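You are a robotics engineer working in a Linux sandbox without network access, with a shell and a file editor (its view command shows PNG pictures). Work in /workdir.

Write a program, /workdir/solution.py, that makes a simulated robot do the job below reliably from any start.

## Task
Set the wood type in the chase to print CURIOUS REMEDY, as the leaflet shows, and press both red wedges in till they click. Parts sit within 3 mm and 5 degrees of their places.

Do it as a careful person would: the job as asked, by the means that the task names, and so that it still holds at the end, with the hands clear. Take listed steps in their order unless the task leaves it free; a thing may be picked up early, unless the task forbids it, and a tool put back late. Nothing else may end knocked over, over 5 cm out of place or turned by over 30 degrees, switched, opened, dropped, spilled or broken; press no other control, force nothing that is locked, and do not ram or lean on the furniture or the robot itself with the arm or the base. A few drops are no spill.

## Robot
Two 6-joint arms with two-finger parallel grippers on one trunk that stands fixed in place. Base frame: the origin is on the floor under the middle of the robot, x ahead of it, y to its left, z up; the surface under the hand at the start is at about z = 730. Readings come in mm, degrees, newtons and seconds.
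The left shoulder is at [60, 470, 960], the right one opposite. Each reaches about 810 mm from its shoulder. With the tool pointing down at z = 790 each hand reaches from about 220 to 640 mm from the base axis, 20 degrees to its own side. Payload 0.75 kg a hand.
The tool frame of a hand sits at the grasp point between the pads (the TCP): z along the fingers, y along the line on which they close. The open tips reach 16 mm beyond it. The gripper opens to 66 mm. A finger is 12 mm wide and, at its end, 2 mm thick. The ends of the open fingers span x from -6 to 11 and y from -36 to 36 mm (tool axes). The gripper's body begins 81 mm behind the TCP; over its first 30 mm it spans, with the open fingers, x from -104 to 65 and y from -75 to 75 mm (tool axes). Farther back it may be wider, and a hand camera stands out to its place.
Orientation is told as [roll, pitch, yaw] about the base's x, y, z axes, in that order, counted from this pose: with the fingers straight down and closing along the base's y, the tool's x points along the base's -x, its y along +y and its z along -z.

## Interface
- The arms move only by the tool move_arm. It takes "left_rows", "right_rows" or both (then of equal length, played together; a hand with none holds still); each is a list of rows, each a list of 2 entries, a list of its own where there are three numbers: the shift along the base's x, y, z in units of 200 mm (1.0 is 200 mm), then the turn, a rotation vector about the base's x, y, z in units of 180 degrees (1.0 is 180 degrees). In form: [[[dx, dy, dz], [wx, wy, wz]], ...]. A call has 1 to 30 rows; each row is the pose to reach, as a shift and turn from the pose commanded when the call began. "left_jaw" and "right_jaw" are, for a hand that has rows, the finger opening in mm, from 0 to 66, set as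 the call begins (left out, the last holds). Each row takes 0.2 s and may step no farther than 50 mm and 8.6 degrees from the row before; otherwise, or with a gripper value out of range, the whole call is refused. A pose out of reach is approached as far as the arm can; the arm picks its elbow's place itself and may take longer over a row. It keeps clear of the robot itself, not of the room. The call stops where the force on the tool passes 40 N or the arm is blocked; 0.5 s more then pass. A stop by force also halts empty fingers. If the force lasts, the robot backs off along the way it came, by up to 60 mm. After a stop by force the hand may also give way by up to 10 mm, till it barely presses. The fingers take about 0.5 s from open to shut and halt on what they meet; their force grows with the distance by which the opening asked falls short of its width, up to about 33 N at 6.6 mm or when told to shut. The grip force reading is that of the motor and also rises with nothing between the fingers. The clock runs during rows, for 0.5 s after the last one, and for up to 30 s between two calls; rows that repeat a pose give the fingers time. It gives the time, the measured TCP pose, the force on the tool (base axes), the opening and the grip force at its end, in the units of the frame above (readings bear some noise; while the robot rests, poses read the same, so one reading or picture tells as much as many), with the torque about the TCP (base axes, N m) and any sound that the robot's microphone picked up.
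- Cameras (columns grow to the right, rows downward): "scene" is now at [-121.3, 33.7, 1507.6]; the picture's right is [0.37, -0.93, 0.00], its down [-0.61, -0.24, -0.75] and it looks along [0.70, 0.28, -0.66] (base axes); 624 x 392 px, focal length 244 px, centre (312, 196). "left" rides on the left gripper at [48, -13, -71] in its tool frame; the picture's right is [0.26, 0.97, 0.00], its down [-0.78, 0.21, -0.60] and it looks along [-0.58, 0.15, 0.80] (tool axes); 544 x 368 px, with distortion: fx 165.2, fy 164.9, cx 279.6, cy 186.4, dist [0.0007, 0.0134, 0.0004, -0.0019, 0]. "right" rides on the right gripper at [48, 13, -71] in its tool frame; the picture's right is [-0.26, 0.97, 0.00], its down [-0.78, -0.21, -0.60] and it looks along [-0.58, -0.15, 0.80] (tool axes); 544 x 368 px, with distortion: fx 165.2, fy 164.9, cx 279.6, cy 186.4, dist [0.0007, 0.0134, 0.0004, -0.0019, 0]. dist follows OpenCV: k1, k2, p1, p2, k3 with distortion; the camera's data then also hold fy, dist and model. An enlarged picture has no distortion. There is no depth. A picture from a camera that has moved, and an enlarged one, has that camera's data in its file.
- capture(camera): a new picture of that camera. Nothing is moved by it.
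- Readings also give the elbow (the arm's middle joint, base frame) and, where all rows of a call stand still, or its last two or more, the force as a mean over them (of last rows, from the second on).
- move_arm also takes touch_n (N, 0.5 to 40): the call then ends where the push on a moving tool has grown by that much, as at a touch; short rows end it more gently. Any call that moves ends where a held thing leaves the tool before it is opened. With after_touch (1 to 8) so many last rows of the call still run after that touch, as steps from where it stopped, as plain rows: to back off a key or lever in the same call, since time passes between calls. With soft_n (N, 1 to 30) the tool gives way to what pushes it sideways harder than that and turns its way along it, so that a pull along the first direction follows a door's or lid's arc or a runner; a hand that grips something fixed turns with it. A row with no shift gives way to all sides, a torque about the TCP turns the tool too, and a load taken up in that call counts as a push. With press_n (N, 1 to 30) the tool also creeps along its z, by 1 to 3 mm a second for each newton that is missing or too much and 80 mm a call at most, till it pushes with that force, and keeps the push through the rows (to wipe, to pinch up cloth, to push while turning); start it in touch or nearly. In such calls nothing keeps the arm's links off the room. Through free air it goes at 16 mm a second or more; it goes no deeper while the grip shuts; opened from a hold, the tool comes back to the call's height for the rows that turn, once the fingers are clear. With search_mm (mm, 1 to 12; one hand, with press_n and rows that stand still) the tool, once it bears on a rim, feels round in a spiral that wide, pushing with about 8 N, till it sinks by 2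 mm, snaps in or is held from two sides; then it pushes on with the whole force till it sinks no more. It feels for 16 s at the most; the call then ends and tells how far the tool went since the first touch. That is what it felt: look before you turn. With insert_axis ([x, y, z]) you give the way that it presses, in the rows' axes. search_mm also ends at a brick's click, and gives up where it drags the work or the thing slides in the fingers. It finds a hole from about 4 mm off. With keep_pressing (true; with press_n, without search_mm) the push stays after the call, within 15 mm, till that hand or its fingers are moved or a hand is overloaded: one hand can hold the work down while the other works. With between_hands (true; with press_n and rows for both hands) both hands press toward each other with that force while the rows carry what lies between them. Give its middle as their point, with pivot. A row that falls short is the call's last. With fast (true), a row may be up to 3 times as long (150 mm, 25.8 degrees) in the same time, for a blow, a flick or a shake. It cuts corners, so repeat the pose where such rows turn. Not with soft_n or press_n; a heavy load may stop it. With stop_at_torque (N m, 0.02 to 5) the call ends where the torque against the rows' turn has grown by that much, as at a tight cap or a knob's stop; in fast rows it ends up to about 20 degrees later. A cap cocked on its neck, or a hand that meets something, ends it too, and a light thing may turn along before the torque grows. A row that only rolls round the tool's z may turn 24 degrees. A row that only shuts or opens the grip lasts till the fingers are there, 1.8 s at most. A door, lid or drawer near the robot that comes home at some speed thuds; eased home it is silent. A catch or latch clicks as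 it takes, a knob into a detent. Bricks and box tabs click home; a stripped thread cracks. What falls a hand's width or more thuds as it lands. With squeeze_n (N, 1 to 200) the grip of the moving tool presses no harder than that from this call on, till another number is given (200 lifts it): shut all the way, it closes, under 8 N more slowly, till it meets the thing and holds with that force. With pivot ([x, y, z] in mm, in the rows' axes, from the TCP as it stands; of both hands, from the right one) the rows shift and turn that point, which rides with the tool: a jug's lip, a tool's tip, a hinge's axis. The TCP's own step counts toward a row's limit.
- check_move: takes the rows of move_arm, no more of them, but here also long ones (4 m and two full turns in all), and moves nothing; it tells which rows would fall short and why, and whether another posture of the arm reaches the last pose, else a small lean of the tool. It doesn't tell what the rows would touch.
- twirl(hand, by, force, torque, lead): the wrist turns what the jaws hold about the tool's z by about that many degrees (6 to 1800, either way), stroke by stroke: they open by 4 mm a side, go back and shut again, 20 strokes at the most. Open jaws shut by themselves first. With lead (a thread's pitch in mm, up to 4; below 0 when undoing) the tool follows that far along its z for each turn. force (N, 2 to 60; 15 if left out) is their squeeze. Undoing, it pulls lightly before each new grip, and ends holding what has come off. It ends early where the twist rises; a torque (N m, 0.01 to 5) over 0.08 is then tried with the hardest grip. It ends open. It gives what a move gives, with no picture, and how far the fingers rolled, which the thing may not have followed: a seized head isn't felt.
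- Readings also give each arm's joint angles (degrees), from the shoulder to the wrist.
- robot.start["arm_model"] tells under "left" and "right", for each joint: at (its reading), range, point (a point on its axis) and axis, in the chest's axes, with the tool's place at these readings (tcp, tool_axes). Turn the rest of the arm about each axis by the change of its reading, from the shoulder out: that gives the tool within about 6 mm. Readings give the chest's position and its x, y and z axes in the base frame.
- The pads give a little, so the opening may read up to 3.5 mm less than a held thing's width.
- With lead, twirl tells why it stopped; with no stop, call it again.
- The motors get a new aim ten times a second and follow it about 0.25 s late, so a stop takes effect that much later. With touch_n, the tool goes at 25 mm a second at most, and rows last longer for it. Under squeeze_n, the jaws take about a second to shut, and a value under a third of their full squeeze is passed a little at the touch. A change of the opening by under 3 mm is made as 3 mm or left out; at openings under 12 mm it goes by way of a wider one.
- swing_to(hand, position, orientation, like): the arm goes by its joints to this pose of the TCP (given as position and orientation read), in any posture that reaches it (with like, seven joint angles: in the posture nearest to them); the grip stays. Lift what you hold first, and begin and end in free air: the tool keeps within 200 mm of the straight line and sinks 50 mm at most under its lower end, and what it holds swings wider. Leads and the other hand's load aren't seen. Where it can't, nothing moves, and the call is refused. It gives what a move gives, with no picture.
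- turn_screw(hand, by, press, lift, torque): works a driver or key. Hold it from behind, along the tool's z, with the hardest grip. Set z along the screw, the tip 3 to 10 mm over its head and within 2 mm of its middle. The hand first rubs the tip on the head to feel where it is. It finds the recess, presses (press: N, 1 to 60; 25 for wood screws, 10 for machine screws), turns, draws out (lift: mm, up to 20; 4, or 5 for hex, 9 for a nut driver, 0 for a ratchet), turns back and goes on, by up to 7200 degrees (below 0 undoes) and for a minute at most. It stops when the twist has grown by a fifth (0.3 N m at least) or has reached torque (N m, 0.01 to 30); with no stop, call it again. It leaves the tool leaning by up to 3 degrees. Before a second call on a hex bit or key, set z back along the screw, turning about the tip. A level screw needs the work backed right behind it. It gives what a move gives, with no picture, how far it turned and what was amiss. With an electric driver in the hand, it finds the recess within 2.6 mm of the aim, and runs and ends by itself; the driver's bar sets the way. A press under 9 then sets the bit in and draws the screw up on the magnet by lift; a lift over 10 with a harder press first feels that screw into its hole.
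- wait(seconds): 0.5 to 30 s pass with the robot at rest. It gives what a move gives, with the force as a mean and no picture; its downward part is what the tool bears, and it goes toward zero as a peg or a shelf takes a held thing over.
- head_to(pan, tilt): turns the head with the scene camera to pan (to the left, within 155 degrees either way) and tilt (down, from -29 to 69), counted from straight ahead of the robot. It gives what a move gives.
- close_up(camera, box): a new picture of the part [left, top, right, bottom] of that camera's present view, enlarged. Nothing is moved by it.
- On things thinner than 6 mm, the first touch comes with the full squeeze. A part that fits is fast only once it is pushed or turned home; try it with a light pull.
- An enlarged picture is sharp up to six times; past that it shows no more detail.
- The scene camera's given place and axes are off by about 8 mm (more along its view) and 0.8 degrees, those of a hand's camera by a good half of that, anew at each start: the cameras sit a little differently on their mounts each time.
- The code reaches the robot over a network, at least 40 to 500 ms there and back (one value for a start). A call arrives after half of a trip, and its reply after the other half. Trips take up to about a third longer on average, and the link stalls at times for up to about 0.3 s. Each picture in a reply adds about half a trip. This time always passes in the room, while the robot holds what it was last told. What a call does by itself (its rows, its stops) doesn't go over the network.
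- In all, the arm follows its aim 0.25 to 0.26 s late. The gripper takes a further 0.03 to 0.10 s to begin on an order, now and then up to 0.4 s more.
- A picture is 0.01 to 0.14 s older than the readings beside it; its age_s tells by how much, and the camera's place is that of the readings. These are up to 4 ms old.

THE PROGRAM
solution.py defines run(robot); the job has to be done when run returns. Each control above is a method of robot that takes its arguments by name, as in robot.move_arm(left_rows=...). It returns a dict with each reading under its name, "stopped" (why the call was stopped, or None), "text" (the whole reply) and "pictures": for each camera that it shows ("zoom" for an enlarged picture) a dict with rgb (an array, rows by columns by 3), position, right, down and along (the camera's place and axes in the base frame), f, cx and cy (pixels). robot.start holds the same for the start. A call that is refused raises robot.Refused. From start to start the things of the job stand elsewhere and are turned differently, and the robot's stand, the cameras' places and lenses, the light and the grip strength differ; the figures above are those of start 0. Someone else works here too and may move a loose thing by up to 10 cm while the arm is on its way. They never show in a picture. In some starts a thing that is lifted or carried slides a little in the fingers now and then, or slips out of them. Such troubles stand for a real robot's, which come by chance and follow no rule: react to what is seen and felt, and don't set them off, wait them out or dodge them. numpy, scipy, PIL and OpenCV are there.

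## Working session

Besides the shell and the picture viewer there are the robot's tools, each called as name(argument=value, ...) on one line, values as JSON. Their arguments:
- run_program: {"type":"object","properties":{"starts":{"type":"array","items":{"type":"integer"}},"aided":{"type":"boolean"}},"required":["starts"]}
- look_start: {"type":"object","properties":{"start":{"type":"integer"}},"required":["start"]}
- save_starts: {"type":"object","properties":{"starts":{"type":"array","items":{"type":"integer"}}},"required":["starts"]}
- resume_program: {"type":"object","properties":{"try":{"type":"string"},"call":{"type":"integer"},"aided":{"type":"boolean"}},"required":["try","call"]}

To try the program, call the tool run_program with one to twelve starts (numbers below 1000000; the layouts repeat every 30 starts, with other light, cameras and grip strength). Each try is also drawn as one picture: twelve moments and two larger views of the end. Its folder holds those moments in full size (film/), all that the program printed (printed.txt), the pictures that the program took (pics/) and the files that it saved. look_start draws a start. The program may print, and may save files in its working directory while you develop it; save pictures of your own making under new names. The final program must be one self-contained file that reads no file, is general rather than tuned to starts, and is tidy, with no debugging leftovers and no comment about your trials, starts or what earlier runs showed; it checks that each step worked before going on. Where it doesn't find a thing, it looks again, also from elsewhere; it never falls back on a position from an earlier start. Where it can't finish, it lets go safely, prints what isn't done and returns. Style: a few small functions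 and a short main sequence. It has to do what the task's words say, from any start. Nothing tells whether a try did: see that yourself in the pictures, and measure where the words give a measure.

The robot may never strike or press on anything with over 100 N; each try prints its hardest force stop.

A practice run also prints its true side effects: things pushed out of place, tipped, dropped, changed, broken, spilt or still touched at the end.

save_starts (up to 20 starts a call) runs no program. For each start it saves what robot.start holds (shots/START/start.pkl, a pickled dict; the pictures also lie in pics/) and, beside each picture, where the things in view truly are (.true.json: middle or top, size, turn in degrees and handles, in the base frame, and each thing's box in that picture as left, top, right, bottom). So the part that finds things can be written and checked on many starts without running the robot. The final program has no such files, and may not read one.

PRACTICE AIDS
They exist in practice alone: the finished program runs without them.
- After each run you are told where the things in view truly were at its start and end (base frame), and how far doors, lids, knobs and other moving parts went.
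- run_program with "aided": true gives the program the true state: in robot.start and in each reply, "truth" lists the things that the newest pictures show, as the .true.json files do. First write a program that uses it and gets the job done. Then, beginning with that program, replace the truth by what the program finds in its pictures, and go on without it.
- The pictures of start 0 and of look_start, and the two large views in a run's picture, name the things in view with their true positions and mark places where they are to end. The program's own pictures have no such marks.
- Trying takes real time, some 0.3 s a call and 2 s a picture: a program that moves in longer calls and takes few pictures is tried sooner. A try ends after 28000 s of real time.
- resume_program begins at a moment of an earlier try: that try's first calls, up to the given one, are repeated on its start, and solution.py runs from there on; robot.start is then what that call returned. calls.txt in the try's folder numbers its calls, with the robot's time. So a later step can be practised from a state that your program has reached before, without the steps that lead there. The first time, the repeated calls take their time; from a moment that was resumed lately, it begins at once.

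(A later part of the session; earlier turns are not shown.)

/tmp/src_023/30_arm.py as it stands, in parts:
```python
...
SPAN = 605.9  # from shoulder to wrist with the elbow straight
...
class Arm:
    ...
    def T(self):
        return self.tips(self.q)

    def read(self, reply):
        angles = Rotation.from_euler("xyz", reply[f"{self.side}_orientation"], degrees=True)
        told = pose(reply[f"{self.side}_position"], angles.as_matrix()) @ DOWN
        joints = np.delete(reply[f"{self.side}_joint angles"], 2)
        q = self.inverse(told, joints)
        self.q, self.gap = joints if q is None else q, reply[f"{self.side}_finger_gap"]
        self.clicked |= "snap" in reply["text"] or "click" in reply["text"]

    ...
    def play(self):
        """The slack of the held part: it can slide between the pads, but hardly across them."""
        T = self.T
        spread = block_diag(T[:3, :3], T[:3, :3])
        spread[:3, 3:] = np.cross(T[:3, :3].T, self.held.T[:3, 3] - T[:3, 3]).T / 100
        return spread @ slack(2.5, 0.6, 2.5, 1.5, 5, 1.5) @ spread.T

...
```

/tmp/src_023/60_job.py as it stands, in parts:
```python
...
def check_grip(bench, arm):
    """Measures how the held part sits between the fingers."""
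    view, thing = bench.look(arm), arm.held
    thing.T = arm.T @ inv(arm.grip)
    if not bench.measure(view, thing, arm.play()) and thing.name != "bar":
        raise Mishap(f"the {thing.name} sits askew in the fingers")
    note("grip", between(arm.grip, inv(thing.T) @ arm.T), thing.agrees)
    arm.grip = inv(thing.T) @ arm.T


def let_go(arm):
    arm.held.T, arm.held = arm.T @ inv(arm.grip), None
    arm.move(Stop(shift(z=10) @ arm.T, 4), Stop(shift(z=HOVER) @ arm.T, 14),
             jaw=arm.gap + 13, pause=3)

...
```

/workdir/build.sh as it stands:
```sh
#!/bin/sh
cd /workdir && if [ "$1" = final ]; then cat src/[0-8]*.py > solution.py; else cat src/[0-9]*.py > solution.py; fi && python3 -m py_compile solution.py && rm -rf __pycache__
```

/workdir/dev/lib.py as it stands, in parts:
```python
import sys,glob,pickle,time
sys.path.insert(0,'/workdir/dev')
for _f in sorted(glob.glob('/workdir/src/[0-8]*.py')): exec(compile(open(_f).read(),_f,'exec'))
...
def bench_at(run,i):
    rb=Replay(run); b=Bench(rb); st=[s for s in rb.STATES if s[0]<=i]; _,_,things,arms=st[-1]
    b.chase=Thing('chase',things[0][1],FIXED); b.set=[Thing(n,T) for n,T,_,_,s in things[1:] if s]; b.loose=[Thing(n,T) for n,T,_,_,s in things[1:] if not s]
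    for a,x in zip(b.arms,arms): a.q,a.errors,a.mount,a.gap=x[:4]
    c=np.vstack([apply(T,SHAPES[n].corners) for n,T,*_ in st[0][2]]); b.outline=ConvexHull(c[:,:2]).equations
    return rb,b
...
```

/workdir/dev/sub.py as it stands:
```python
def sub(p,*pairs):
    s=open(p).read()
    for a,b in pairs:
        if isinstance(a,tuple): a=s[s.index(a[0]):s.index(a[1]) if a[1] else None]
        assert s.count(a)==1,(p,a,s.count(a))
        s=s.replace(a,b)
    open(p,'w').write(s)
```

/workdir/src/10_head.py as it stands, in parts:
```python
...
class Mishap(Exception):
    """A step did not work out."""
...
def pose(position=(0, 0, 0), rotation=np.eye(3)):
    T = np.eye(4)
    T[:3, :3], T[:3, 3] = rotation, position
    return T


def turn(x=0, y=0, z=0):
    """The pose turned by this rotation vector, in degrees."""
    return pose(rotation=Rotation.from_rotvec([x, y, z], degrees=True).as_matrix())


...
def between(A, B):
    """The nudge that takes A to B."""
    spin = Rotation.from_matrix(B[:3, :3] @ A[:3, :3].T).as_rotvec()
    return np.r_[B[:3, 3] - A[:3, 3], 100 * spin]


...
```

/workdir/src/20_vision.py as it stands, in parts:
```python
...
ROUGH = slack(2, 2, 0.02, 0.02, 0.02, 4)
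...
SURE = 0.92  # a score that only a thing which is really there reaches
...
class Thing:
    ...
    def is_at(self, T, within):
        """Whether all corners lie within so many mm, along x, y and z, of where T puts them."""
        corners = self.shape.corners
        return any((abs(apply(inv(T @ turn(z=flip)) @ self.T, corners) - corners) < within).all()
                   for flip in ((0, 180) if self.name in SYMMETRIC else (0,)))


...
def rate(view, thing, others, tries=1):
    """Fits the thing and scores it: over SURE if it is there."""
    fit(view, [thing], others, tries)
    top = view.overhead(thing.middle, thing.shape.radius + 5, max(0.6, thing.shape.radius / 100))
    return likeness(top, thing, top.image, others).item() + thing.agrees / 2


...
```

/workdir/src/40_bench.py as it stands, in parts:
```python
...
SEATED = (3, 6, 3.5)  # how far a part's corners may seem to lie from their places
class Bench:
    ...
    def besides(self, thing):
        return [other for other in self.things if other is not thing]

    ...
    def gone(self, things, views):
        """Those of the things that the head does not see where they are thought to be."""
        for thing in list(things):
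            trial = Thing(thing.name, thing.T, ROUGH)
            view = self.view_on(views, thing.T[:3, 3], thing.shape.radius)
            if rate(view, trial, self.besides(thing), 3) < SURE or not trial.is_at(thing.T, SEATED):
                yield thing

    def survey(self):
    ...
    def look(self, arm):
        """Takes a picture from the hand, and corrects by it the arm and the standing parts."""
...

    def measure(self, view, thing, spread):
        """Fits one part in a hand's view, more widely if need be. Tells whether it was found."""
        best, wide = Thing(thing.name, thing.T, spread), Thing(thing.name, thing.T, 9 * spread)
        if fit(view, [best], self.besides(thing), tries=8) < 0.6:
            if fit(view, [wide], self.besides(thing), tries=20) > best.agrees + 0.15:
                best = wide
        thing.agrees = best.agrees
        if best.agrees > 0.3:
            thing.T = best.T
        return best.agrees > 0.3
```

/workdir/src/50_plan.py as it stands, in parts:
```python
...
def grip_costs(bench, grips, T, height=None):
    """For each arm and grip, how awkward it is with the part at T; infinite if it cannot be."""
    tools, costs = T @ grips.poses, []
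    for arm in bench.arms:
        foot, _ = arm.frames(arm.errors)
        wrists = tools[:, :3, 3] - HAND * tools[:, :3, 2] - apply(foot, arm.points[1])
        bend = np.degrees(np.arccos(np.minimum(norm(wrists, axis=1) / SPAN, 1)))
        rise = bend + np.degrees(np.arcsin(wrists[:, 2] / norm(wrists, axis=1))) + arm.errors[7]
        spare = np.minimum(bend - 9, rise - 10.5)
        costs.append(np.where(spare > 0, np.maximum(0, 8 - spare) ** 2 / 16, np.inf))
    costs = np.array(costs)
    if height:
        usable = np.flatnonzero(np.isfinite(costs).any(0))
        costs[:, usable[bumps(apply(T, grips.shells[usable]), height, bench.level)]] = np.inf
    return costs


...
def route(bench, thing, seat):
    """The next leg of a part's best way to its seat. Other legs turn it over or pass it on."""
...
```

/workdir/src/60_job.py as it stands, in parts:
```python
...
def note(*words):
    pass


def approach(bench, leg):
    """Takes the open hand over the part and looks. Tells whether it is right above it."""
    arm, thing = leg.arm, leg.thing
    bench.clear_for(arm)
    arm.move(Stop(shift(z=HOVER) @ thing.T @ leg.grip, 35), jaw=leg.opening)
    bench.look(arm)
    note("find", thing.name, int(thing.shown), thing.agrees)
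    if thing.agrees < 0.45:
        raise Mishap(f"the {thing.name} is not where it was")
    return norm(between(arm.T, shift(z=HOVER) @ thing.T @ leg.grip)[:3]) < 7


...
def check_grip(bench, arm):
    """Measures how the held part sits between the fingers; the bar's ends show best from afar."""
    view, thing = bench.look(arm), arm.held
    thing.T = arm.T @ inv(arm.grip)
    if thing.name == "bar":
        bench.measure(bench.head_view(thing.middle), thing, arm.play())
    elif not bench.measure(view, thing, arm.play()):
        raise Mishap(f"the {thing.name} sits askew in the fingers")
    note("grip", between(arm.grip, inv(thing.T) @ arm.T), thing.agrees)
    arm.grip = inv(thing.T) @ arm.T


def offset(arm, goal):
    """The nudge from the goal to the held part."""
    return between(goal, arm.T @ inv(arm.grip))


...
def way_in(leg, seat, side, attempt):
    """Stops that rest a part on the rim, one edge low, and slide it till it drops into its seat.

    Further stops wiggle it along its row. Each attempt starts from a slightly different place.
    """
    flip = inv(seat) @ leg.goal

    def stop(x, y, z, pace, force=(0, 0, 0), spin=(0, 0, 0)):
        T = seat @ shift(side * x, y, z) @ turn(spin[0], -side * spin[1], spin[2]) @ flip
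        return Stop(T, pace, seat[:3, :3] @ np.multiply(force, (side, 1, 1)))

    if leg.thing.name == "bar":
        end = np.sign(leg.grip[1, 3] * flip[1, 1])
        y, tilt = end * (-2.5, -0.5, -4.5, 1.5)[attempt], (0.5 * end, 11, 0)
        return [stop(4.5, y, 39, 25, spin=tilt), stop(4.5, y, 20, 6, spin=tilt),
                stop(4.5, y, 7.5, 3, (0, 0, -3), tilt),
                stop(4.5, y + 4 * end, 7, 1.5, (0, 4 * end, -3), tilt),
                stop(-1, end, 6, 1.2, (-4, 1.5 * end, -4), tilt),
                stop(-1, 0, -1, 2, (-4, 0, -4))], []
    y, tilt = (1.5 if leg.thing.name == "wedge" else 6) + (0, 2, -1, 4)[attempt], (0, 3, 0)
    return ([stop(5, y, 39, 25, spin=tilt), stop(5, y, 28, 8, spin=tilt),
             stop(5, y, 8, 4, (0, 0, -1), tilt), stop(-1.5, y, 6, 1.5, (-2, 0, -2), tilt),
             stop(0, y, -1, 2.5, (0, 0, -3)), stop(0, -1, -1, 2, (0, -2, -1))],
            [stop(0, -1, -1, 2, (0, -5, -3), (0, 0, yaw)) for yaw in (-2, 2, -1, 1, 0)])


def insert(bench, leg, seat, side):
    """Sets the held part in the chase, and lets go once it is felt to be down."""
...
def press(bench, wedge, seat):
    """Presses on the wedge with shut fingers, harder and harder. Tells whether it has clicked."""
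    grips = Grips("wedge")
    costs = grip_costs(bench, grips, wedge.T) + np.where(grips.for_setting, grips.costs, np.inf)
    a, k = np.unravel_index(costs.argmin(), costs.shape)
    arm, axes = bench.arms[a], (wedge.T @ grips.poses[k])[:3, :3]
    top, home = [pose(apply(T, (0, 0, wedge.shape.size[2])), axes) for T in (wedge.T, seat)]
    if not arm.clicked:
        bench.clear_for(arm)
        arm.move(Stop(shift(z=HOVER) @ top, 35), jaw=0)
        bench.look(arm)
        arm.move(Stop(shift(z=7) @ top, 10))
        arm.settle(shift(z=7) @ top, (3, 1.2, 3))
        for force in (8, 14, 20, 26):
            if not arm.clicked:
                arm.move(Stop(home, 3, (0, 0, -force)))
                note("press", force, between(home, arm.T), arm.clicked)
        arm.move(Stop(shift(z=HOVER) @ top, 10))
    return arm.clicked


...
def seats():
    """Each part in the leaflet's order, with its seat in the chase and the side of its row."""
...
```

```bash
cd /workdir && cat > /tmp/e.py <<'E'
import sys; sys.path.insert(0,'/workdir/dev')
from sub import sub
sub('src/50_plan.py',
(('        bend = np.degrees(np.arccos(np.minimum','        costs.append(np.where(spare'),
'''        bend = np.degrees(np.arccos(np.minimum(norm(wrists, axis=1) / SPAN, 1)))
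        slope = np.degrees(np.arcsin(wrists[:, 2] / norm(wrists, axis=1)))
        outward = (tools[:, :2, 2] * wrists[:, :2]).sum(1) / norm(wrists[:, :2], axis=1)
        droop = np.degrees(np.arctan2(-tools[:, 2, 2], outward))
        # Degrees to spare at the elbow, the shoulder and the wrist.
        spare = np.min([bend - 9, slope + bend + arm.errors[7] - 10.5, slope - bend + droop - 14], 0)
'''))
sub('src/40_bench.py',
('''            if rate(view, trial, self.besides(thing), 3) < SURE or not trial.is_at(thing.T, SEATED):
                yield thing
''','''            score = rate(view, trial, self.besides(thing), 3)
            note("gone?", thing.name, score, between(thing.T, trial.T))
            if score < SURE or not trial.is_at(thing.T, SEATED):
                yield thing
            elif not trial.is_at(thing.T, 2):
                thing.T, thing.slack = trial.T, ROUGH
'''))
sub('src/60_job.py',
('''    bench.look(arm)
    note("find", thing.name, int(thing.shown), thing.agrees)
    if thing.agrees < 0.45:
''','''    view = bench.look(arm)
    note("find", thing.name, int(thing.shown), thing.agrees)
    if thing.agrees < 0.45 and not bench.measure(view, thing, ROUGH, 0.5):
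'''),
(('    """Measures how the held part sits','def offset('),
'''    """Measures how the held part sits between the fingers."""
    view, thing = bench.look(arm), arm.held
    thing.T = arm.T @ inv(arm.grip)
    if not bench.measure(view, thing, arm.play()):
        raise Mishap(f"the {thing.name} sits askew in the fingers")
    grip = inv(thing.T) @ arm.T
    note("grip", between(arm.grip, grip), thing.agrees)
    if thing.name == "bar":  # its ends are too far off to show a slide along it
        grip[1, 3] = arm.grip[1, 3]
    arm.grip = grip


'''),
('''stop(-1, end, 6, 1.2, (-4, 1.5 * end, -4), tilt),
                stop(-1, 0, -1, 2, (-4, 0, -4))], []''','''stop(-1, end, 6, 1.2, (-3, 1.5 * end, -4), tilt),
                stop(-0.5, 0, -1, 2, (-2, 0, -4))], []'''),
('for force in (8, 14, 20, 26):','for force in (8, 13, 18, 22):'))
sub('src/40_bench.py',
('def measure(self, view, thing, spread):','def measure(self, view, thing, spread, enough=0.3):'),
('''        if best.agrees > 0.3:
            thing.T = best.T
        return best.agrees > 0.3''','''        if best.agrees > enough:
            thing.T = best.T
        return best.agrees > enough'''))
E
python3 /tmp/e.py && cat > /tmp/a.py <<'E'
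exec(open('/workdir/dev/lib.py').read())
run='runs/024_start12'
rb,b=bench_at(run,129)
I=[t for t in b.loose if t.name=='I'][0]
seat=b.chase.T@list(seats())[5][1]
for k in range(4):
    t0=time.time(); leg=route(b,I,seat); print(leg.cost,leg.last,leg.goal[:3,3],(I.T@leg.grip)[:3,2],time.time()-t0); I.T=leg.goal
    if leg.last: break
# all sorts, random tumbles
rng=np.random.default_rng(1)
rb,b=bench_at(run,39)
for name,S,side in list(seats())[1::2]:
    t=[t for t in b.loose if t.name==name][0]; T0=t.T
    for rest in (1,2,3):
        t.T=pose(T0[:3,3])@turn(z=rng.uniform(0,360))@t.shape.rests[rest]; out=[]
        for k in range(7):
            leg=route(b,t,b.chase.T@S)
            if leg is None: out.append(None); break
            out.append((round(leg.cost,1),leg.arm.side[0])); t.T=leg.goal
            if leg.last: break
        print(name,rest,out)
    t.T=T0
E
python3 /tmp/a.py 2>&1 | sed 's/np.float64//g'
```

```text
10.06024060591884 False [600.   464.85 748.23] [ 0.  0. -1.] 1.3210515975952148
7.101092409576624 False [580.   475.   741.23] [-0.   -0.64 -0.77] 1.266528606414795
0.8794672172520229 True [526.96 216.66 747.13] [ 0.  0. -1.] 0.04862856864929199
star 1 [((7.2), 'l'), ((1.1), 'l')]
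star 2 [((10.5), 'l'), ((7.5), 'l'), ((1.1), 'l')]
star 3 [((18.7), 'l'), ((15.9), 'l'), ((9.5), 'l'), ((1.1), 'l')]
U 1 [((6.7), 'l'), ((0.8), 'l')]
U 2 [((9.7), 'l'), ((0.8), 'l')]
U 3 [((13.0), 'l'), ((6.7), 'l'), ((0.8), 'l')]
I 1 [((10.1), 'l'), ((7.4), 'l'), ((0.5), 'l')]
I 2 [((10.3), 'l'), ((7.4), 'l'), ((0.8), 'l')]
I 3 [((14.1), 'l'), ((7.7), 'l'), ((0.5), 'l')]
U 1 [((7.1), 'l'), ((0.5), 'l')]
U 2 [((8.1), 'l'), ((0.6), 'l')]
U 3 [((13.0), 'l'), ((6.7), 'l'), ((0.5), 'l')]
R 1 [((11.8), 'r'), ((8.7), 'l'), ((0.7), 'l')]
R 2 [((13.8), 'r'), ((9.2), 'l'), ((0.7), 'l')]
R 3 [((20.2), 'r'), ((14.0), 'r'), ((8.7), 'l'), ((0.7), 'l')]
M 1 [((15.6), 'l'), ((7.1), 'l'), ((0.7), 'l')]
M 2 [((14.0), 'l'), ((8.0), 'l'), ((0.6), 'l')]
M 3 [((24.2), 'l'), ((16.9), 'l'), ((9.5), 'l'), ((6.3), 'l'), ((0.7), 'l')]
D 1 [((6.3), 'l'), ((1.0), 'l')]
D 2 [((7.3), 'l'), ((1.0), 'l')]
D 3 [((15.6), 'l'), ((12.5), 'l'), ((6.3), 'l'), ((1.1), 'l')]
cog 1 [((9.7), 'l'), ((6.3), 'l'), ((0.5), 'l')]
cog 2 [((10.6), 'l'), ((7.3), 'l'), ((0.5), 'l')]
cog 3 [((14.1), 'l'), ((7.1), 'l'), ((0.4), 'l')]
wedge 1 [((12.8), 'r'), ((0.8), 'l')]
wedge 2 [((19.0), 'r'), ((11.0), 'l'), ((7.6), 'l'), ((0.5), 'l')]
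wedge 3 [((40.8), 'r'), ((28.5), 'r'), ((20.3), 'r'), ((15.3), 'r'), ((9.6), 'r'), ((0.8), 'l')]
```

```bash
cd /workdir && ./build.sh && tail -5 solution.py | cut -c1-100
```

```text
        NOTES.append(traceback.format_exc()); print('CRASH', traceback.format_exc()[-300:])
    _snap(BENCH[0], 'end')
    NOTES.append('cpu %.0f' % (time.process_time() - t0))
    open('notes.txt', 'w').write('\n'.join(NOTES) + '\n')
    pickle.dump((LOG, STATES), open('log.pkl', 'wb')); pickle.dump(SENDS, open('sends.pkl', 'wb'))
```

run_program(starts=[44,45,46,47,48,49,50,51,52,53,54,55])

```text
start 44: the program ran to its end; ended at 837 s after 305 calls; force stops 0; side effects: none; picture: runs/025_start44/film.png
truly, at the start (base frame, mm): spacing bar middle [625.0, 195.0, 747.0], turned -89.0 degrees; star type block middle [606.0, 365.0, 753.0], turned 85.0 degrees; letter c block middle [528.0, 15.0, 753.0], turned -88.0 degrees; letter u block middle [450.0, 15.0, 753.0], turned -92.0 degrees; letter r block middle [528.0, -51.0, 753.0], turned -83.0 degrees; letter i block middle [606.0, 431.0, 753.0], turned -94.0 degrees; letter o block middle [528.0, 497.0, 753.0], turned -97.0 degrees; letter u block middle [450.0, 365.0, 753.0], turned -92.0 degrees; letter s block middle [450.0, -51.0, 753.0], turned 97.0 degrees; letter r block middle [528.0, 431.0, 753.0], turned -84.0 degrees; letter e block middle [450.0, 431.0, 753.0], turned 85.0 degrees; letter m block middle [606.0, 15.0, 753.0], turned -91.0 degrees; letter e block middle [528.0, -117.0, 753.0], turned -83.0 degrees; letter d block middle [450.0, 497.0, 753.0], turned 96.0 degrees; letter y block middle [450.0, -117.0, 753.0], turned -88.0 degrees; cog type block middle [528.0, 365.0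, 753.0], turned -88.0 degrees
truly, at the end (base frame, mm): spacing bar middle [496.0, 189.0, 753.0], turned -90.0 degrees; star type block middle [525.0, 95.0, 759.0], turned 90.0 degrees; letter c block middle [525.0, 118.0, 759.0], turned -90.0 degrees; letter u block middle [525.0, 144.0, 759.0], turned -90.0 degrees; letter r block middle [468.0, 98.0, 759.0], turned -90.0 degrees; letter i block middle [525.0, 190.0, 759.0], turned -90.0 degrees; letter o block middle [525.0, 210.0, 759.0], turned -90.0 degrees; letter u block middle [524.0, 237.0, 759.0], turned -90.0 degrees; letter s block middle [525.0, 263.0, 759.0], turned -90.0 degrees; letter r block middle [525.0, 170.0, 759.0], turned -90.0 degrees; letter e block middle [468.0, 123.0, 759.0], turned -90.0 degrees; letter m block middle [468.0, 151.0, 759.0], turned -90.0 degrees; letter e block middle [468.0, 180.0, 759.0], turned -90.0 degrees; letter d block middle [468.0, 205.0, 759.0], turned -90.0 degrees; letter y block middle [467.0, 231.0, 759.0], turned -90.0 degrees; cog type block middle [467.0, 260.0, 759.0], turned -90.0 degrees
Both rows are set and both wedges have clicked.

start 45: the program ran to its end; ended at 1203 s after 410 calls; force stops 0; side effects: none; picture: runs/025_start45/film.png
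truly, at the start (base frame, mm): spacing bar middle [625.0, 195.0, 747.0], turned -89.0 degrees; star type block middle [606.0, 365.0, 753.0], turned 85.0 degrees; letter c block middle [528.0, 15.0, 753.0], turned -88.0 degrees; letter u block middle [450.0, 15.0, 753.0], turned -92.0 degrees; letter r block middle [528.0, -51.0, 753.0], turned -83.0 degrees; letter i block middle [606.0, 431.0, 753.0], turned -94.0 degrees; letter o block middle [528.0, 497.0, 753.0], turned -97.0 degrees; letter u block middle [450.0, 365.0, 753.0], turned -92.0 degrees; letter s block middle [450.0, -51.0, 753.0], turned 97.0 degrees; letter r block middle [528.0, 431.0, 753.0], turned -84.0 degrees; letter e block middle [450.0, 431.0, 753.0], turned 85.0 degrees; letter m block middle [606.0, 15.0, 753.0], turned -91.0 degrees; letter e block middle [528.0, -117.0, 753.0], turned -83.0 degrees; letter d block middle [450.0, 497.0, 753.0], turned 96.0 degrees; letter y block middle [450.0, -117.0, 753.0], turned -88.0 degrees; cog type block middle [528.0, 365.0, 753.0], turned -88.0 degrees
truly, at the end (base frame, mm): spacing bar middle [496.0, 189.0, 753.0], turned -90.0 degrees; star type block middle [524.0, 95.0, 759.0], turned 90.0 degrees; letter c block middle [524.0, 118.0, 759.0], turned -90.0 degrees; letter u block middle [524.0, 144.0, 759.0], turned -90.0 degrees; letter r block middle [468.0, 98.0, 759.0], turned -90.0 degrees; letter o block middle [524.0, 210.0, 759.0], turned -90.0 degrees; letter u block middle [524.0, 237.0, 759.0], turned -90.0 degrees; letter s block middle [524.0, 264.0, 759.0], turned -90.0 degrees; letter r block middle [524.0, 170.0, 759.0], turned -90.0 degrees; letter e block middle [468.0, 123.0, 759.0], turned -90.0 degrees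; letter m block middle [468.0, 151.0, 759.0], turned -90.0 degrees; letter e block middle [467.0, 179.0, 759.0], turned -90.0 degrees; letter d block middle [466.0, 210.0, 763.0], turned -90.0 degrees; letter y block middle [450.0, -117.0, 753.0], turned -88.0 degrees; cog type block middle [528.0, 365.0, 753.0], turned -88.0 degrees; red wedge middle [652.0, -115.0, 751.0], turned -90.0 degrees
Not finished: no D was found within reach. Not set: wedge, cog, wedge, Y, D.

start 46: the program ran to its end; ended at 848 s after 314 calls; force stops 0; side effects: none; picture: runs/025_start46/film.png
truly, at the start (base frame, mm): spacing bar middle [625.0, 195.0, 747.0], turned -89.0 degrees; star type block middle [606.0, 365.0, 753.0], turned 85.0 degrees; letter c block middle [528.0, 15.0, 753.0], turned -88.0 degrees; letter u block middle [450.0, 15.0, 753.0], turned -92.0 degrees; letter r block middle [528.0, -51.0, 753.0], turned -83.0 degrees; letter i block middle [606.0, 431.0, 753.0], turned -94.0 degrees; letter o block middle [528.0, 497.0, 753.0], turned -97.0 degrees; letter u block middle [450.0, 365.0, 753.0], turned -92.0 degrees; letter s block middle [450.0, -51.0, 753.0], turned 97.0 degrees; letter r block middle [528.0, 431.0, 753.0], turned -84.0 degrees; letter e block middle [450.0, 431.0, 753.0], turned 85.0 degrees; letter m block middle [606.0, 15.0, 753.0], turned -91.0 degrees; letter e block middle [528.0, -117.0, 753.0], turned -83.0 degrees; letter d block middle [450.0, 497.0, 753.0], turned 96.0 degrees; letter y block middle [450.0, -117.0, 753.0], turned -88.0 degrees; cog type block middle [528.0, 365.0, 753.0], turned -88.0 degrees
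truly, at the end (base frame, mm): spacing bar middle [496.0, 189.0, 753.0], turned -90.0 degrees; star type block middle [524.0, 96.0, 759.0], turned 90.0 degrees; letter c block middle [524.0, 119.0, 759.0], turned -90.0 degrees; letter u block middle [524.0, 145.0, 759.0], turned -90.0 degrees; letter r block middle [467.0, 99.0, 759.0], turned -90.0 degrees; letter i block middle [524.0, 191.0, 759.0], turned -90.0 degrees; letter o block middle [524.0, 211.0, 759.0], turned -90.0 degrees; letter u block middle [524.0, 238.0, 759.0], turned -90.0 degrees; letter s block middle [524.0, 264.0, 759.0], turned -90.0 degrees; letter r block middle [524.0, 171.0, 759.0], turned -90.0 degrees; letter e block middle [467.0, 124.0, 759.0], turned -90.0 degrees; letter m block middle [467.0, 152.0, 759.0], turned -90.0 degrees; letter e block middle [467.0, 180.0, 759.0], turned -90.0 degrees; letter d block middle [467.0, 205.0, 759.0], turned -90.0 degrees; letter y block middle [467.0, 231.0, 759.0], turned -90.0 degrees; cog type block middle [467.0, 260.0, 759.0], turned -90.0 degrees
Both rows are set and both wedges have clicked.

start 47: the program ran to its end; ended at 874 s after 309 calls; force stops 0; side effects: none; picture: runs/025_start47/film.png
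truly, at the start (base frame, mm): spacing bar middle [625.0, 195.0, 747.0], turned -89.0 degrees; star type block middle [606.0, 365.0, 753.0], turned 85.0 degrees; letter c block middle [528.0, 15.0, 753.0], turned -88.0 degrees; letter u block middle [450.0, 15.0, 753.0], turned -92.0 degrees; letter r block middle [528.0, -51.0, 753.0], turned -83.0 degrees; letter i block middle [606.0, 431.0, 753.0], turned -94.0 degrees; letter o block middle [528.0, 497.0, 753.0], turned -97.0 degrees; letter u block middle [450.0, 365.0, 753.0], turned -92.0 degrees; letter s block middle [450.0, -51.0, 753.0], turned 97.0 degrees; letter r block middle [528.0, 431.0, 753.0], turned -84.0 degrees; letter e block middle [450.0, 431.0, 753.0], turned 85.0 degrees; letter m block middle [606.0, 15.0, 753.0], turned -91.0 degrees; letter e block middle [528.0, -117.0, 753.0], turned -83.0 degrees; letter d block middle [450.0, 497.0, 753.0], turned 96.0 degrees; letter y block middle [450.0, -117.0, 753.0], turned -88.0 degrees; cog type block middle [528.0, 365.0, 753.0], turned -88.0 degrees
truly, at the end (base frame, mm): spacing bar middle [496.0, 189.0, 753.0], turned -90.0 degrees; star type block middle [524.0, 96.0, 759.0], turned 90.0 degrees; letter c block middle [524.0, 119.0, 759.0], turned -90.0 degrees; letter u block middle [524.0, 145.0, 759.0], turned -90.0 degrees; letter r block middle [468.0, 99.0, 759.0], turned -90.0 degrees; letter i block middle [524.0, 191.0, 759.0], turned -90.0 degrees; letter o block middle [524.0, 211.0, 759.0], turned -90.0 degrees; letter u block middle [524.0, 237.0, 759.0], turned -90.0 degrees; letter s block middle [524.0, 263.0, 759.0], turned -90.0 degrees; letter r block middle [524.0, 171.0, 759.0], turned -90.0 degrees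; letter e block middle [467.0, 124.0, 759.0], turned -90.0 degrees; letter m block middle [467.0, 152.0, 759.0], turned -90.0 degrees; letter e block middle [467.0, 180.0, 759.0], turned -90.0 degrees; letter d block middle [467.0, 205.0, 759.0], turned -90.0 degrees; letter y block middle [467.0, 231.0, 759.0], turned -90.0 degrees; cog type block middle [467.0, 260.0, 759.0], turned -90.0 degrees
Both rows are set and both wedges have clicked.

start 48: the program ran to its end; ended at 779 s after 300 calls; force stops 0; side effects: none; picture: runs/025_start48/film.png
truly, at the start (base frame, mm): spacing bar middle [625.0, 195.0, 747.0], turned -89.0 degrees; star type block middle [606.0, 365.0, 753.0], turned 85.0 degrees; letter c block middle [528.0, 15.0, 753.0], turned -88.0 degrees; letter u block middle [450.0, 15.0, 753.0], turned -92.0 degrees; letter r block middle [528.0, -51.0, 753.0], turned -83.0 degrees; letter i block middle [606.0, 431.0, 753.0], turned -94.0 degrees; letter o block middle [528.0, 497.0, 753.0], turned -97.0 degrees; letter u block middle [450.0, 365.0, 753.0], turned -92.0 degrees; letter s block middle [450.0, -51.0, 753.0], turned 97.0 degrees; letter r block middle [528.0, 431.0, 753.0], turned -84.0 degrees; letter e block middle [450.0, 431.0, 753.0], turned 85.0 degrees; letter m block middle [606.0, 15.0, 753.0], turned -91.0 degrees; letter e block middle [528.0, -117.0, 753.0], turned -83.0 degrees; letter d block middle [450.0, 497.0, 753.0], turned 96.0 degrees; letter y block middle [450.0, -117.0, 753.0], turned -88.0 degrees; cog type block middle [528.0, 365.0, 753.0], turned -88.0 degrees
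truly, at the end (base frame, mm): spacing bar middle [496.0, 189.0, 753.0], turned -90.0 degrees; star type block middle [524.0, 96.0, 759.0], turned 90.0 degrees; letter c block middle [524.0, 119.0, 759.0], turned -90.0 degrees; letter u block middle [524.0, 145.0, 759.0], turned -90.0 degrees; letter r block middle [467.0, 99.0, 759.0], turned -90.0 degrees; letter i block middle [524.0, 191.0, 759.0], turned -90.0 degrees; letter o block middle [524.0, 211.0, 759.0], turned -90.0 degrees; letter u block middle [524.0, 237.0, 759.0], turned -90.0 degrees; letter s block middle [524.0, 263.0, 759.0], turned -90.0 degrees; letter r block middle [524.0, 171.0, 759.0], turned -90.0 degrees; letter e block middle [467.0, 124.0, 759.0], turned -90.0 degrees; letter m block middle [467.0, 152.0, 759.0], turned -90.0 degrees; letter e block middle [467.0, 180.0, 759.0], turned -90.0 degrees; letter d block middle [467.0, 205.0, 759.0], turned -90.0 degrees; letter y block middle [467.0, 231.0, 759.0], turned -90.0 degrees; cog type block middle [467.0, 260.0, 759.0], turned -90.0 degrees
Both rows are set and both wedges have clicked.

start 49: the program ran to its end; ended at 903 s after 326 calls; force stops 0; side effects: none; picture: runs/025_start49/film.png
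truly, at the start (base frame, mm): spacing bar middle [625.0, 195.0, 747.0], turned -89.0 degrees; star type block middle [606.0, 365.0, 753.0], turned 85.0 degrees; letter c block middle [528.0, 15.0, 753.0], turned -88.0 degrees; letter u block middle [450.0, 15.0, 753.0], turned -92.0 degrees; letter r block middle [528.0, -51.0, 753.0], turned -83.0 degrees; letter i block middle [606.0, 431.0, 753.0], turned -94.0 degrees; letter o block middle [528.0, 497.0, 753.0], turned -97.0 degrees; letter u block middle [450.0, 365.0, 753.0], turned -92.0 degrees; letter s block middle [450.0, -51.0, 753.0], turned 97.0 degrees; letter r block middle [528.0, 431.0, 753.0], turned -84.0 degrees; letter e block middle [450.0, 431.0, 753.0], turned 85.0 degrees; letter m block middle [606.0, 15.0, 753.0], turned -91.0 degrees; letter e block middle [528.0, -117.0, 753.0], turned -83.0 degrees; letter d block middle [450.0, 497.0, 753.0], turned 96.0 degrees; letter y block middle [450.0, -117.0, 753.0], turned -88.0 degrees; cog type block middle [528.0, 365.0, 753.0], turned -88.0 degrees
truly, at the end (base frame, mm): spacing bar middle [496.0, 189.0, 753.0], turned -90.0 degrees; star type block middle [524.0, 95.0, 759.0], turned 90.0 degrees; letter c block middle [524.0, 118.0, 759.0], turned -90.0 degrees; letter u block middle [524.0, 144.0, 759.0], turned -90.0 degrees; letter r block middle [467.0, 98.0, 759.0], turned -90.0 degrees; letter i block middle [524.0, 191.0, 759.0], turned -90.0 degrees; letter o block middle [524.0, 211.0, 759.0], turned -90.0 degrees; letter u block middle [524.0, 237.0, 759.0], turned -90.0 degrees; letter s block middle [524.0, 263.0, 759.0], turned -90.0 degrees; letter r block middle [524.0, 171.0, 759.0], turned -90.0 degrees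; letter e block middle [467.0, 123.0, 759.0], turned -90.0 degrees; letter m block middle [467.0, 151.0, 759.0], turned -90.0 degrees; letter e block middle [467.0, 179.0, 759.0], turned -90.0 degrees; letter d block middle [467.0, 204.0, 759.0], turned -90.0 degrees; letter y block middle [467.0, 230.0, 759.0], turned -90.0 degrees; cog type block middle [467.0, 259.0, 759.0], turned -90.0 degrees
Both rows are set and both wedges have clicked.

start 50: the program ran to its end; ended at 920 s after 307 calls; force stops 0; side effects: none; picture: runs/025_start50/film.png
truly, at the start (base frame, mm): spacing bar middle [625.0, 195.0, 747.0], turned -89.0 degrees; star type block middle [606.0, 365.0, 753.0], turned 85.0 degrees; letter c block middle [528.0, 15.0, 753.0], turned -88.0 degrees; letter u block middle [450.0, 15.0, 753.0], turned -92.0 degrees; letter r block middle [528.0, -51.0, 753.0], turned -83.0 degrees; letter i block middle [606.0, 431.0, 753.0], turned -94.0 degrees; letter o block middle [528.0, 497.0, 753.0], turned -97.0 degrees; letter u block middle [450.0, 365.0, 753.0], turned -92.0 degrees; letter s block middle [450.0, -51.0, 753.0], turned 97.0 degrees; letter r block middle [528.0, 431.0, 753.0], turned -84.0 degrees; letter e block middle [450.0, 431.0, 753.0], turned 85.0 degrees; letter m block middle [606.0, 15.0, 753.0], turned -91.0 degrees; letter e block middle [528.0, -117.0, 753.0], turned -83.0 degrees; letter d block middle [450.0, 497.0, 753.0], turned 96.0 degrees; letter y block middle [450.0, -117.0, 753.0], turned -88.0 degrees; cog type block middle [528.0, 365.0, 753.0], turned -88.0 degrees
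truly, at the end (base frame, mm): spacing bar middle [496.0, 189.0, 753.0], turned -90.0 degrees; star type block middle [524.0, 96.0, 759.0], turned 90.0 degrees; letter c block middle [524.0, 119.0, 759.0], turned -90.0 degrees; letter u block middle [524.0, 145.0, 759.0], turned -90.0 degrees; letter r block middle [467.0, 99.0, 759.0], turned -90.0 degrees; letter i block middle [524.0, 191.0, 759.0], turned -90.0 degrees; letter o block middle [524.0, 211.0, 759.0], turned -90.0 degrees; letter u block middle [524.0, 238.0, 759.0], turned -90.0 degrees; letter s block middle [524.0, 264.0, 759.0], turned -90.0 degrees; letter r block middle [524.0, 171.0, 759.0], turned -90.0 degrees; letter e block middle [467.0, 124.0, 759.0], turned -90.0 degrees; letter m block middle [467.0, 152.0, 759.0], turned -90.0 degrees; letter e block middle [467.0, 180.0, 759.0], turned -90.0 degrees; letter d block middle [467.0, 205.0, 759.0], turned -90.0 degrees; letter y block middle [467.0, 231.0, 759.0], turned -90.0 degrees; cog type block middle [467.0, 260.0, 759.0], turned -90.0 degrees
Both rows are set and both wedges have clicked.

start 51: the program ran to its end; ended at 835 s after 305 calls; force stops 0; side effects: none; picture: runs/025_start51/film.png
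truly, at the start (base frame, mm): spacing bar middle [625.0, 195.0, 747.0], turned -89.0 degrees; star type block middle [606.0, 365.0, 753.0], turned 85.0 degrees; letter c block middle [528.0, 15.0, 753.0], turned -88.0 degrees; letter u block middle [450.0, 15.0, 753.0], turned -92.0 degrees; letter r block middle [528.0, -51.0, 753.0], turned -83.0 degrees; letter i block middle [606.0, 431.0, 753.0], turned -94.0 degrees; letter o block middle [528.0, 497.0, 753.0], turned -97.0 degrees; letter u block middle [450.0, 365.0, 753.0], turned -92.0 degrees; letter s block middle [450.0, -51.0, 753.0], turned 97.0 degrees; letter r block middle [528.0, 431.0, 753.0], turned -84.0 degrees; letter e block middle [450.0, 431.0, 753.0], turned 85.0 degrees; letter m block middle [606.0, 15.0, 753.0], turned -91.0 degrees; letter e block middle [528.0, -117.0, 753.0], turned -83.0 degrees; letter d block middle [450.0, 497.0, 753.0], turned 96.0 degrees; letter y block middle [450.0, -117.0, 753.0], turned -88.0 degrees; cog type block middle [528.0, 365.0, 753.0], turned -88.0 degrees
truly, at the end (base frame, mm): spacing bar middle [496.0, 189.0, 753.0], turned -90.0 degrees; star type block middle [525.0, 95.0, 759.0], turned 90.0 degrees; letter c block middle [525.0, 118.0, 759.0], turned -90.0 degrees; letter u block middle [524.0, 145.0, 759.0], turned -90.0 degrees; letter r block middle [467.0, 98.0, 759.0], turned -90.0 degrees; letter i block middle [524.0, 191.0, 759.0], turned -90.0 degrees; letter o block middle [525.0, 211.0, 759.0], turned -90.0 degrees; letter u block middle [525.0, 237.0, 759.0], turned -90.0 degrees; letter s block middle [525.0, 263.0, 759.0], turned -90.0 degrees; letter r block middle [524.0, 171.0, 759.0], turned -90.0 degrees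; letter e block middle [467.0, 123.0, 759.0], turned -90.0 degrees; letter m block middle [467.0, 151.0, 759.0], turned -90.0 degrees; letter e block middle [467.0, 179.0, 759.0], turned -90.0 degrees; letter d block middle [467.0, 204.0, 759.0], turned -90.0 degrees; letter y block middle [467.0, 230.0, 759.0], turned -90.0 degrees; cog type block middle [467.0, 259.0, 759.0], turned -90.0 degrees
Both rows are set and both wedges have clicked.

start 52: the program ran to its end; ended at 751 s after 229 calls; force stops 0; side effects: none; picture: runs/025_start52/film.png
truly, at the start (base frame, mm): spacing bar middle [625.0, 195.0, 747.0], turned -89.0 degrees; star type block middle [606.0, 365.0, 753.0], turned 85.0 degrees; letter c block middle [528.0, 15.0, 753.0], turned -88.0 degrees; letter u block middle [450.0, 15.0, 753.0], turned -92.0 degrees; letter r block middle [528.0, -51.0, 753.0], turned -83.0 degrees; letter i block middle [606.0, 431.0, 753.0], turned -94.0 degrees; letter o block middle [528.0, 497.0, 753.0], turned -97.0 degrees; letter u block middle [450.0, 365.0, 753.0], turned -92.0 degrees; letter s block middle [450.0, -51.0, 753.0], turned 97.0 degrees; letter r block middle [528.0, 431.0, 753.0], turned -84.0 degrees; letter e block middle [450.0, 431.0, 753.0], turned 85.0 degrees; letter m block middle [606.0, 15.0, 753.0], turned -91.0 degrees; letter e block middle [528.0, -117.0, 753.0], turned -83.0 degrees; letter d block middle [450.0, 497.0, 753.0], turned 96.0 degrees; letter y block middle [450.0, -117.0, 753.0], turned -88.0 degrees; cog type block middle [528.0, 365.0, 753.0], turned -88.0 degrees
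truly, at the end (base frame, mm): spacing bar middle [496.0, 190.0, 753.0], turned -90.0 degrees; star type block middle [533.0, 128.0, 766.0], turned 76.0 degrees; letter c block middle [528.0, 15.0, 753.0], turned -88.0 degrees; letter u block middle [450.0, 15.0, 753.0], turned -92.0 degrees; letter r block middle [528.0, -51.0, 753.0], turned -83.0 degrees; letter i block middle [606.0, 431.0, 753.0], turned -94.0 degrees; letter o block middle [528.0, 497.0, 753.0], turned -97.0 degrees; letter u block middle [450.0, 365.0, 753.0], turned -92.0 degrees; letter s block middle [450.0, -51.0, 753.0], turned 97.0 degrees; letter r block middle [528.0, 431.0, 753.0], turned -84.0 degrees; letter e block middle [450.0, 431.0, 753.0], turned 85.0 degrees; letter m block middle [606.0, 15.0, 753.0], turned -91.0 degrees; letter e block middle [528.0, -117.0, 753.0], turned -83.0 degrees; letter d block middle [450.0, 497.0, 753.0], turned 96.0 degrees; letter y block middle [450.0, -117.0, 753.0], turned -88.0 degrees; cog type block middle [528.0, 365.0, 753.0], turned -88.0 degrees
Not finished: no star was found within reach. Not set: cog, C, U, U, wedge, D, E, R, M, S, O, wedge, R, I, Y, E, star.

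start 53: the program ran to its end; ended at 891 s after 342 calls; force stops 0; side effects: none; picture: runs/025_start53/film.png
truly, at the start (base frame, mm): spacing bar middle [625.0, 195.0, 747.0], turned -89.0 degrees; star type block middle [606.0, 365.0, 753.0], turned 85.0 degrees; letter c block middle [528.0, 15.0, 753.0], turned -88.0 degrees; letter u block middle [450.0, 15.0, 753.0], turned -92.0 degrees; letter r block middle [528.0, -51.0, 753.0], turned -83.0 degrees; letter i block middle [606.0, 431.0, 753.0], turned -94.0 degrees; letter o block middle [528.0, 497.0, 753.0], turned -97.0 degrees; letter u block middle [450.0, 365.0, 753.0], turned -92.0 degrees; letter s block middle [450.0, -51.0, 753.0], turned 97.0 degrees; letter r block middle [528.0, 431.0, 753.0], turned -84.0 degrees; letter e block middle [450.0, 431.0, 753.0], turned 85.0 degrees; letter m block middle [606.0, 15.0, 753.0], turned -91.0 degrees; letter e block middle [528.0, -117.0, 753.0], turned -83.0 degrees; letter d block middle [450.0, 497.0, 753.0], turned 96.0 degrees; letter y block middle [450.0, -117.0, 753.0], turned -88.0 degrees; cog type block middle [528.0, 365.0, 753.0], turned -88.0 degrees
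truly, at the end (base frame, mm): spacing bar middle [496.0, 189.0, 753.0], turned -90.0 degrees; star type block middle [524.0, 95.0, 759.0], turned 90.0 degrees; letter c block middle [524.0, 118.0, 759.0], turned -90.0 degrees; letter u block middle [524.0, 145.0, 759.0], turned -90.0 degrees; letter r block middle [467.0, 98.0, 759.0], turned -90.0 degrees; letter i block middle [524.0, 191.0, 759.0], turned -90.0 degrees; letter o block middle [524.0, 211.0, 759.0], turned -90.0 degrees; letter u block middle [524.0, 237.0, 759.0], turned -89.0 degrees; letter s block middle [524.0, 263.0, 759.0], turned -89.0 degrees; letter r block middle [524.0, 171.0, 759.0], turned -90.0 degrees; letter e block middle [468.0, 123.0, 759.0], turned -90.0 degrees; letter m block middle [468.0, 152.0, 759.0], turned -90.0 degrees; letter e block middle [467.0, 180.0, 759.0], turned -90.0 degrees; letter d block middle [467.0, 205.0, 759.0], turned -90.0 degrees; letter y block middle [467.0, 231.0, 759.0], turned -90.0 degrees; cog type block middle [467.0, 260.0, 759.0], turned -90.0 degrees
Both rows are set and both wedges have clicked.

start 54: the program ran to its end; ended at 895 s after 303 calls; force stops 0; side effects: none; picture: runs/025_start54/film.png
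truly, at the start (base frame, mm): spacing bar middle [625.0, 195.0, 747.0], turned -89.0 degrees; star type block middle [606.0, 365.0, 753.0], turned 85.0 degrees; letter c block middle [528.0, 15.0, 753.0], turned -88.0 degrees; letter u block middle [450.0, 15.0, 753.0], turned -92.0 degrees; letter r block middle [528.0, -51.0, 753.0], turned -83.0 degrees; letter i block middle [606.0, 431.0, 753.0], turned -94.0 degrees; letter o block middle [528.0, 497.0, 753.0], turned -97.0 degrees; letter u block middle [450.0, 365.0, 753.0], turned -92.0 degrees; letter s block middle [450.0, -51.0, 753.0], turned 97.0 degrees; letter r block middle [528.0, 431.0, 753.0], turned -84.0 degrees; letter e block middle [450.0, 431.0, 753.0], turned 85.0 degrees; letter m block middle [606.0, 15.0, 753.0], turned -91.0 degrees; letter e block middle [528.0, -117.0, 753.0], turned -83.0 degrees; letter d block middle [450.0, 497.0, 753.0], turned 96.0 degrees; letter y block middle [450.0, -117.0, 753.0], turned -88.0 degrees; cog type block middle [528.0, 365.0, 753.0], turned -88.0 degrees
truly, at the end (base frame, mm): spacing bar middle [496.0, 189.0, 753.0], turned -90.0 degrees; star type block middle [524.0, 96.0, 759.0], turned 90.0 degrees; letter c block middle [524.0, 119.0, 759.0], turned -90.0 degrees; letter u block middle [524.0, 145.0, 759.0], turned -90.0 degrees; letter r block middle [467.0, 99.0, 759.0], turned -90.0 degrees; letter i block middle [524.0, 191.0, 759.0], turned -90.0 degrees; letter o block middle [524.0, 211.0, 759.0], turned -90.0 degrees; letter u block middle [524.0, 237.0, 759.0], turned -90.0 degrees; letter s block middle [524.0, 263.0, 759.0], turned -90.0 degrees; letter r block middle [524.0, 171.0, 759.0], turned -90.0 degrees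; letter e block middle [467.0, 124.0, 759.0], turned -90.0 degrees; letter m block middle [467.0, 152.0, 759.0], turned -90.0 degrees; letter e block middle [467.0, 180.0, 759.0], turned -90.0 degrees; letter d block middle [467.0, 205.0, 759.0], turned -90.0 degrees; letter y block middle [467.0, 231.0, 759.0], turned -90.0 degrees; cog type block middle [467.0, 260.0, 759.0], turned -90.0 degrees
Both rows are set and both wedges have clicked.

start 55: the program ran to its end; ended at 773 s after 301 calls; force stops 0; side effects: none; picture: runs/025_start55/film.png
truly, at the start (base frame, mm): spacing bar middle [625.0, 195.0, 747.0], turned -89.0 degrees; star type block middle [606.0, 365.0, 753.0], turned 85.0 degrees; letter c block middle [528.0, 15.0, 753.0], turned -88.0 degrees; letter u block middle [450.0, 15.0, 753.0], turned -92.0 degrees; letter r block middle [528.0, -51.0, 753.0], turned -83.0 degrees; letter i block middle [606.0, 431.0, 753.0], turned -94.0 degrees; letter o block middle [528.0, 497.0, 753.0], turned -97.0 degrees; letter u block middle [450.0, 365.0, 753.0], turned -92.0 degrees; letter s block middle [450.0, -51.0, 753.0], turned 97.0 degrees; letter r block middle [528.0, 431.0, 753.0], turned -84.0 degrees; letter e block middle [450.0, 431.0, 753.0], turned 85.0 degrees; letter m block middle [606.0, 15.0, 753.0], turned -91.0 degrees; letter e block middle [528.0, -117.0, 753.0], turned -83.0 degrees; letter d block middle [450.0, 497.0, 753.0], turned 96.0 degrees; letter y block middle [450.0, -117.0, 753.0], turned -88.0 degrees; cog type block middle [528.0, 365.0, 753.0], turned -88.0 degrees
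truly, at the end (base frame, mm): spacing bar middle [496.0, 189.0, 753.0], turned -90.0 degrees; star type block middle [524.0, 96.0, 759.0], turned 90.0 degrees; letter c block middle [524.0, 119.0, 759.0], turned -90.0 degrees; letter u block middle [524.0, 145.0, 759.0], turned -90.0 degrees; letter r block middle [467.0, 99.0, 759.0], turned -90.0 degrees; letter i block middle [524.0, 191.0, 759.0], turned -90.0 degrees; letter o block middle [524.0, 211.0, 759.0], turned -90.0 degrees; letter u block middle [524.0, 237.0, 759.0], turned -90.0 degrees; letter s block middle [524.0, 263.0, 759.0], turned -90.0 degrees; letter r block middle [524.0, 171.0, 759.0], turned -90.0 degrees; letter e block middle [467.0, 124.0, 759.0], turned -90.0 degrees; letter m block middle [467.0, 152.0, 759.0], turned -90.0 degrees; letter e block middle [467.0, 180.0, 759.0], turned -90.0 degrees; letter d block middle [467.0, 205.0, 759.0], turned -90.0 degrees; letter y block middle [467.0, 231.0, 759.0], turned -90.0 degrees; cog type block middle [467.0, 260.0, 759.0], turned -90.0 degrees
Both rows are set and both wedges have clicked.
```

```bash
cd /workdir; sed -n '/LEG D/,$p' runs/025_start45/notes.txt | grep -v 'gone?' | cut -c1-140 | head -40; echo; sed -n '/LEG star/,$p' runs/025_start52/notes.txt | grep -v 'gone?'| cut -c1-140 | head -30; echo; grep MISHAP runs/025_*/notes.txt | cut -c1-120; grep -h cpu runs/025_*/notes.txt | tr '\n' ' '
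```

```text
 220 LEG D left 1.07 [439.9 524.2 740.9] -> [460.2 232.4 746.8] [ 0.  0. -1.]
 222 find D 130 0.98
 223 down [ 1.1 -0.  -0.2  0.1 -0.2 -0.1]
 224 lifted 35.00 [ 0.   0.2 -0.2 -0.1  0.  -0. ]
 227 grip [ 0.  -0.7  2.  -1.  -0.1 -0. ] 0.82
 228 near [-3.9  6.  28.   0.1  5.5 -0.3]
 229 MISHAP the left arm was stopped: stopped in row 1 (left hand): the held thing left the tool; the commanded pose is now the measured one
 250 missing ['D']
 269 MISHAP no D was found within reach
 286 missing ['D']
 304 MISHAP no D was found within reach
 321 missing ['D']
 339 MISHAP no D was found within reach
 356 missing ['D']
 375 MISHAP no D was found within reach
 392 missing ['D']
 410 MISHAP no D was found within reach
 410 END no D was found within reach
cpu 612

  40 LEG star left 1.05 [597.5 397.3 741.7] -> [520.3 126.  747.6] [-0.  -0.1 -1. ]
  42 find star 84 0.93
  43 down [ 1.  -0.1  0.1 -0.2 -0.1 -0.3]
  44 lifted 34.80 [ 0.  -0.   0.1  0.2  0.  -0. ]
  45 MISHAP the left arm was stopped: stopped in row 11 (left hand): the held thing left the tool; the commanded pose is now the measured on
  65 missing ['star']
  85 MISHAP no star was found within reach
 101 missing ['star']
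 121 MISHAP no star was found within reach
 137 missing ['star']
 157 MISHAP no star was found within reach
 173 missing ['star']
 193 MISHAP no star was found within reach
 209 missing ['star']
 229 MISHAP no star was found within reach
 229 END no star was found within reach
cpu 568

runs/025_start45/notes.txt:  74 MISHAP the fingers do not hold the R
runs/025_start45/notes.txt: 229 MISHAP the left arm was stopped: stopped in row 1 (left hand): the held thing left the t
runs/025_start45/notes.txt: 269 MISHAP no D was found within reach
runs/025_start45/notes.txt: 304 MISHAP no D was found within reach
runs/025_start45/notes.txt: 339 MISHAP no D was found within reach
runs/025_start45/notes.txt: 375 MISHAP no D was found within reach
runs/025_start45/notes.txt: 410 MISHAP no D was found within reach
runs/025_start46/notes.txt:  43 MISHAP the star is not where it was
runs/025_start52/notes.txt:  45 MISHAP the left arm was stopped: stopped in row 11 (left hand): the held thing left the 
runs/025_start52/notes.txt:  85 MISHAP no star was found within reach
runs/025_start52/notes.txt: 121 MISHAP no star was found within reach
runs/025_start52/notes.txt: 157 MISHAP no star was found within reach
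runs/025_start52/notes.txt: 193 MISHAP no star was found within reach
runs/025_start52/notes.txt: 229 MISHAP no star was found within reach
runs/025_start53/notes.txt:  27 MISHAP the bar is not where it was
runs/025_start53/notes.txt:  48 MISHAP the left arm was stopped: stopped in row 10 (left hand): the held thing left the 
cpu 259 cpu 612 cpu 243 cpu 246 cpu 208 cpu 259 cpu 309 cpu 261 cpu 568 cpu 232 cpu 295 cpu 214 
```

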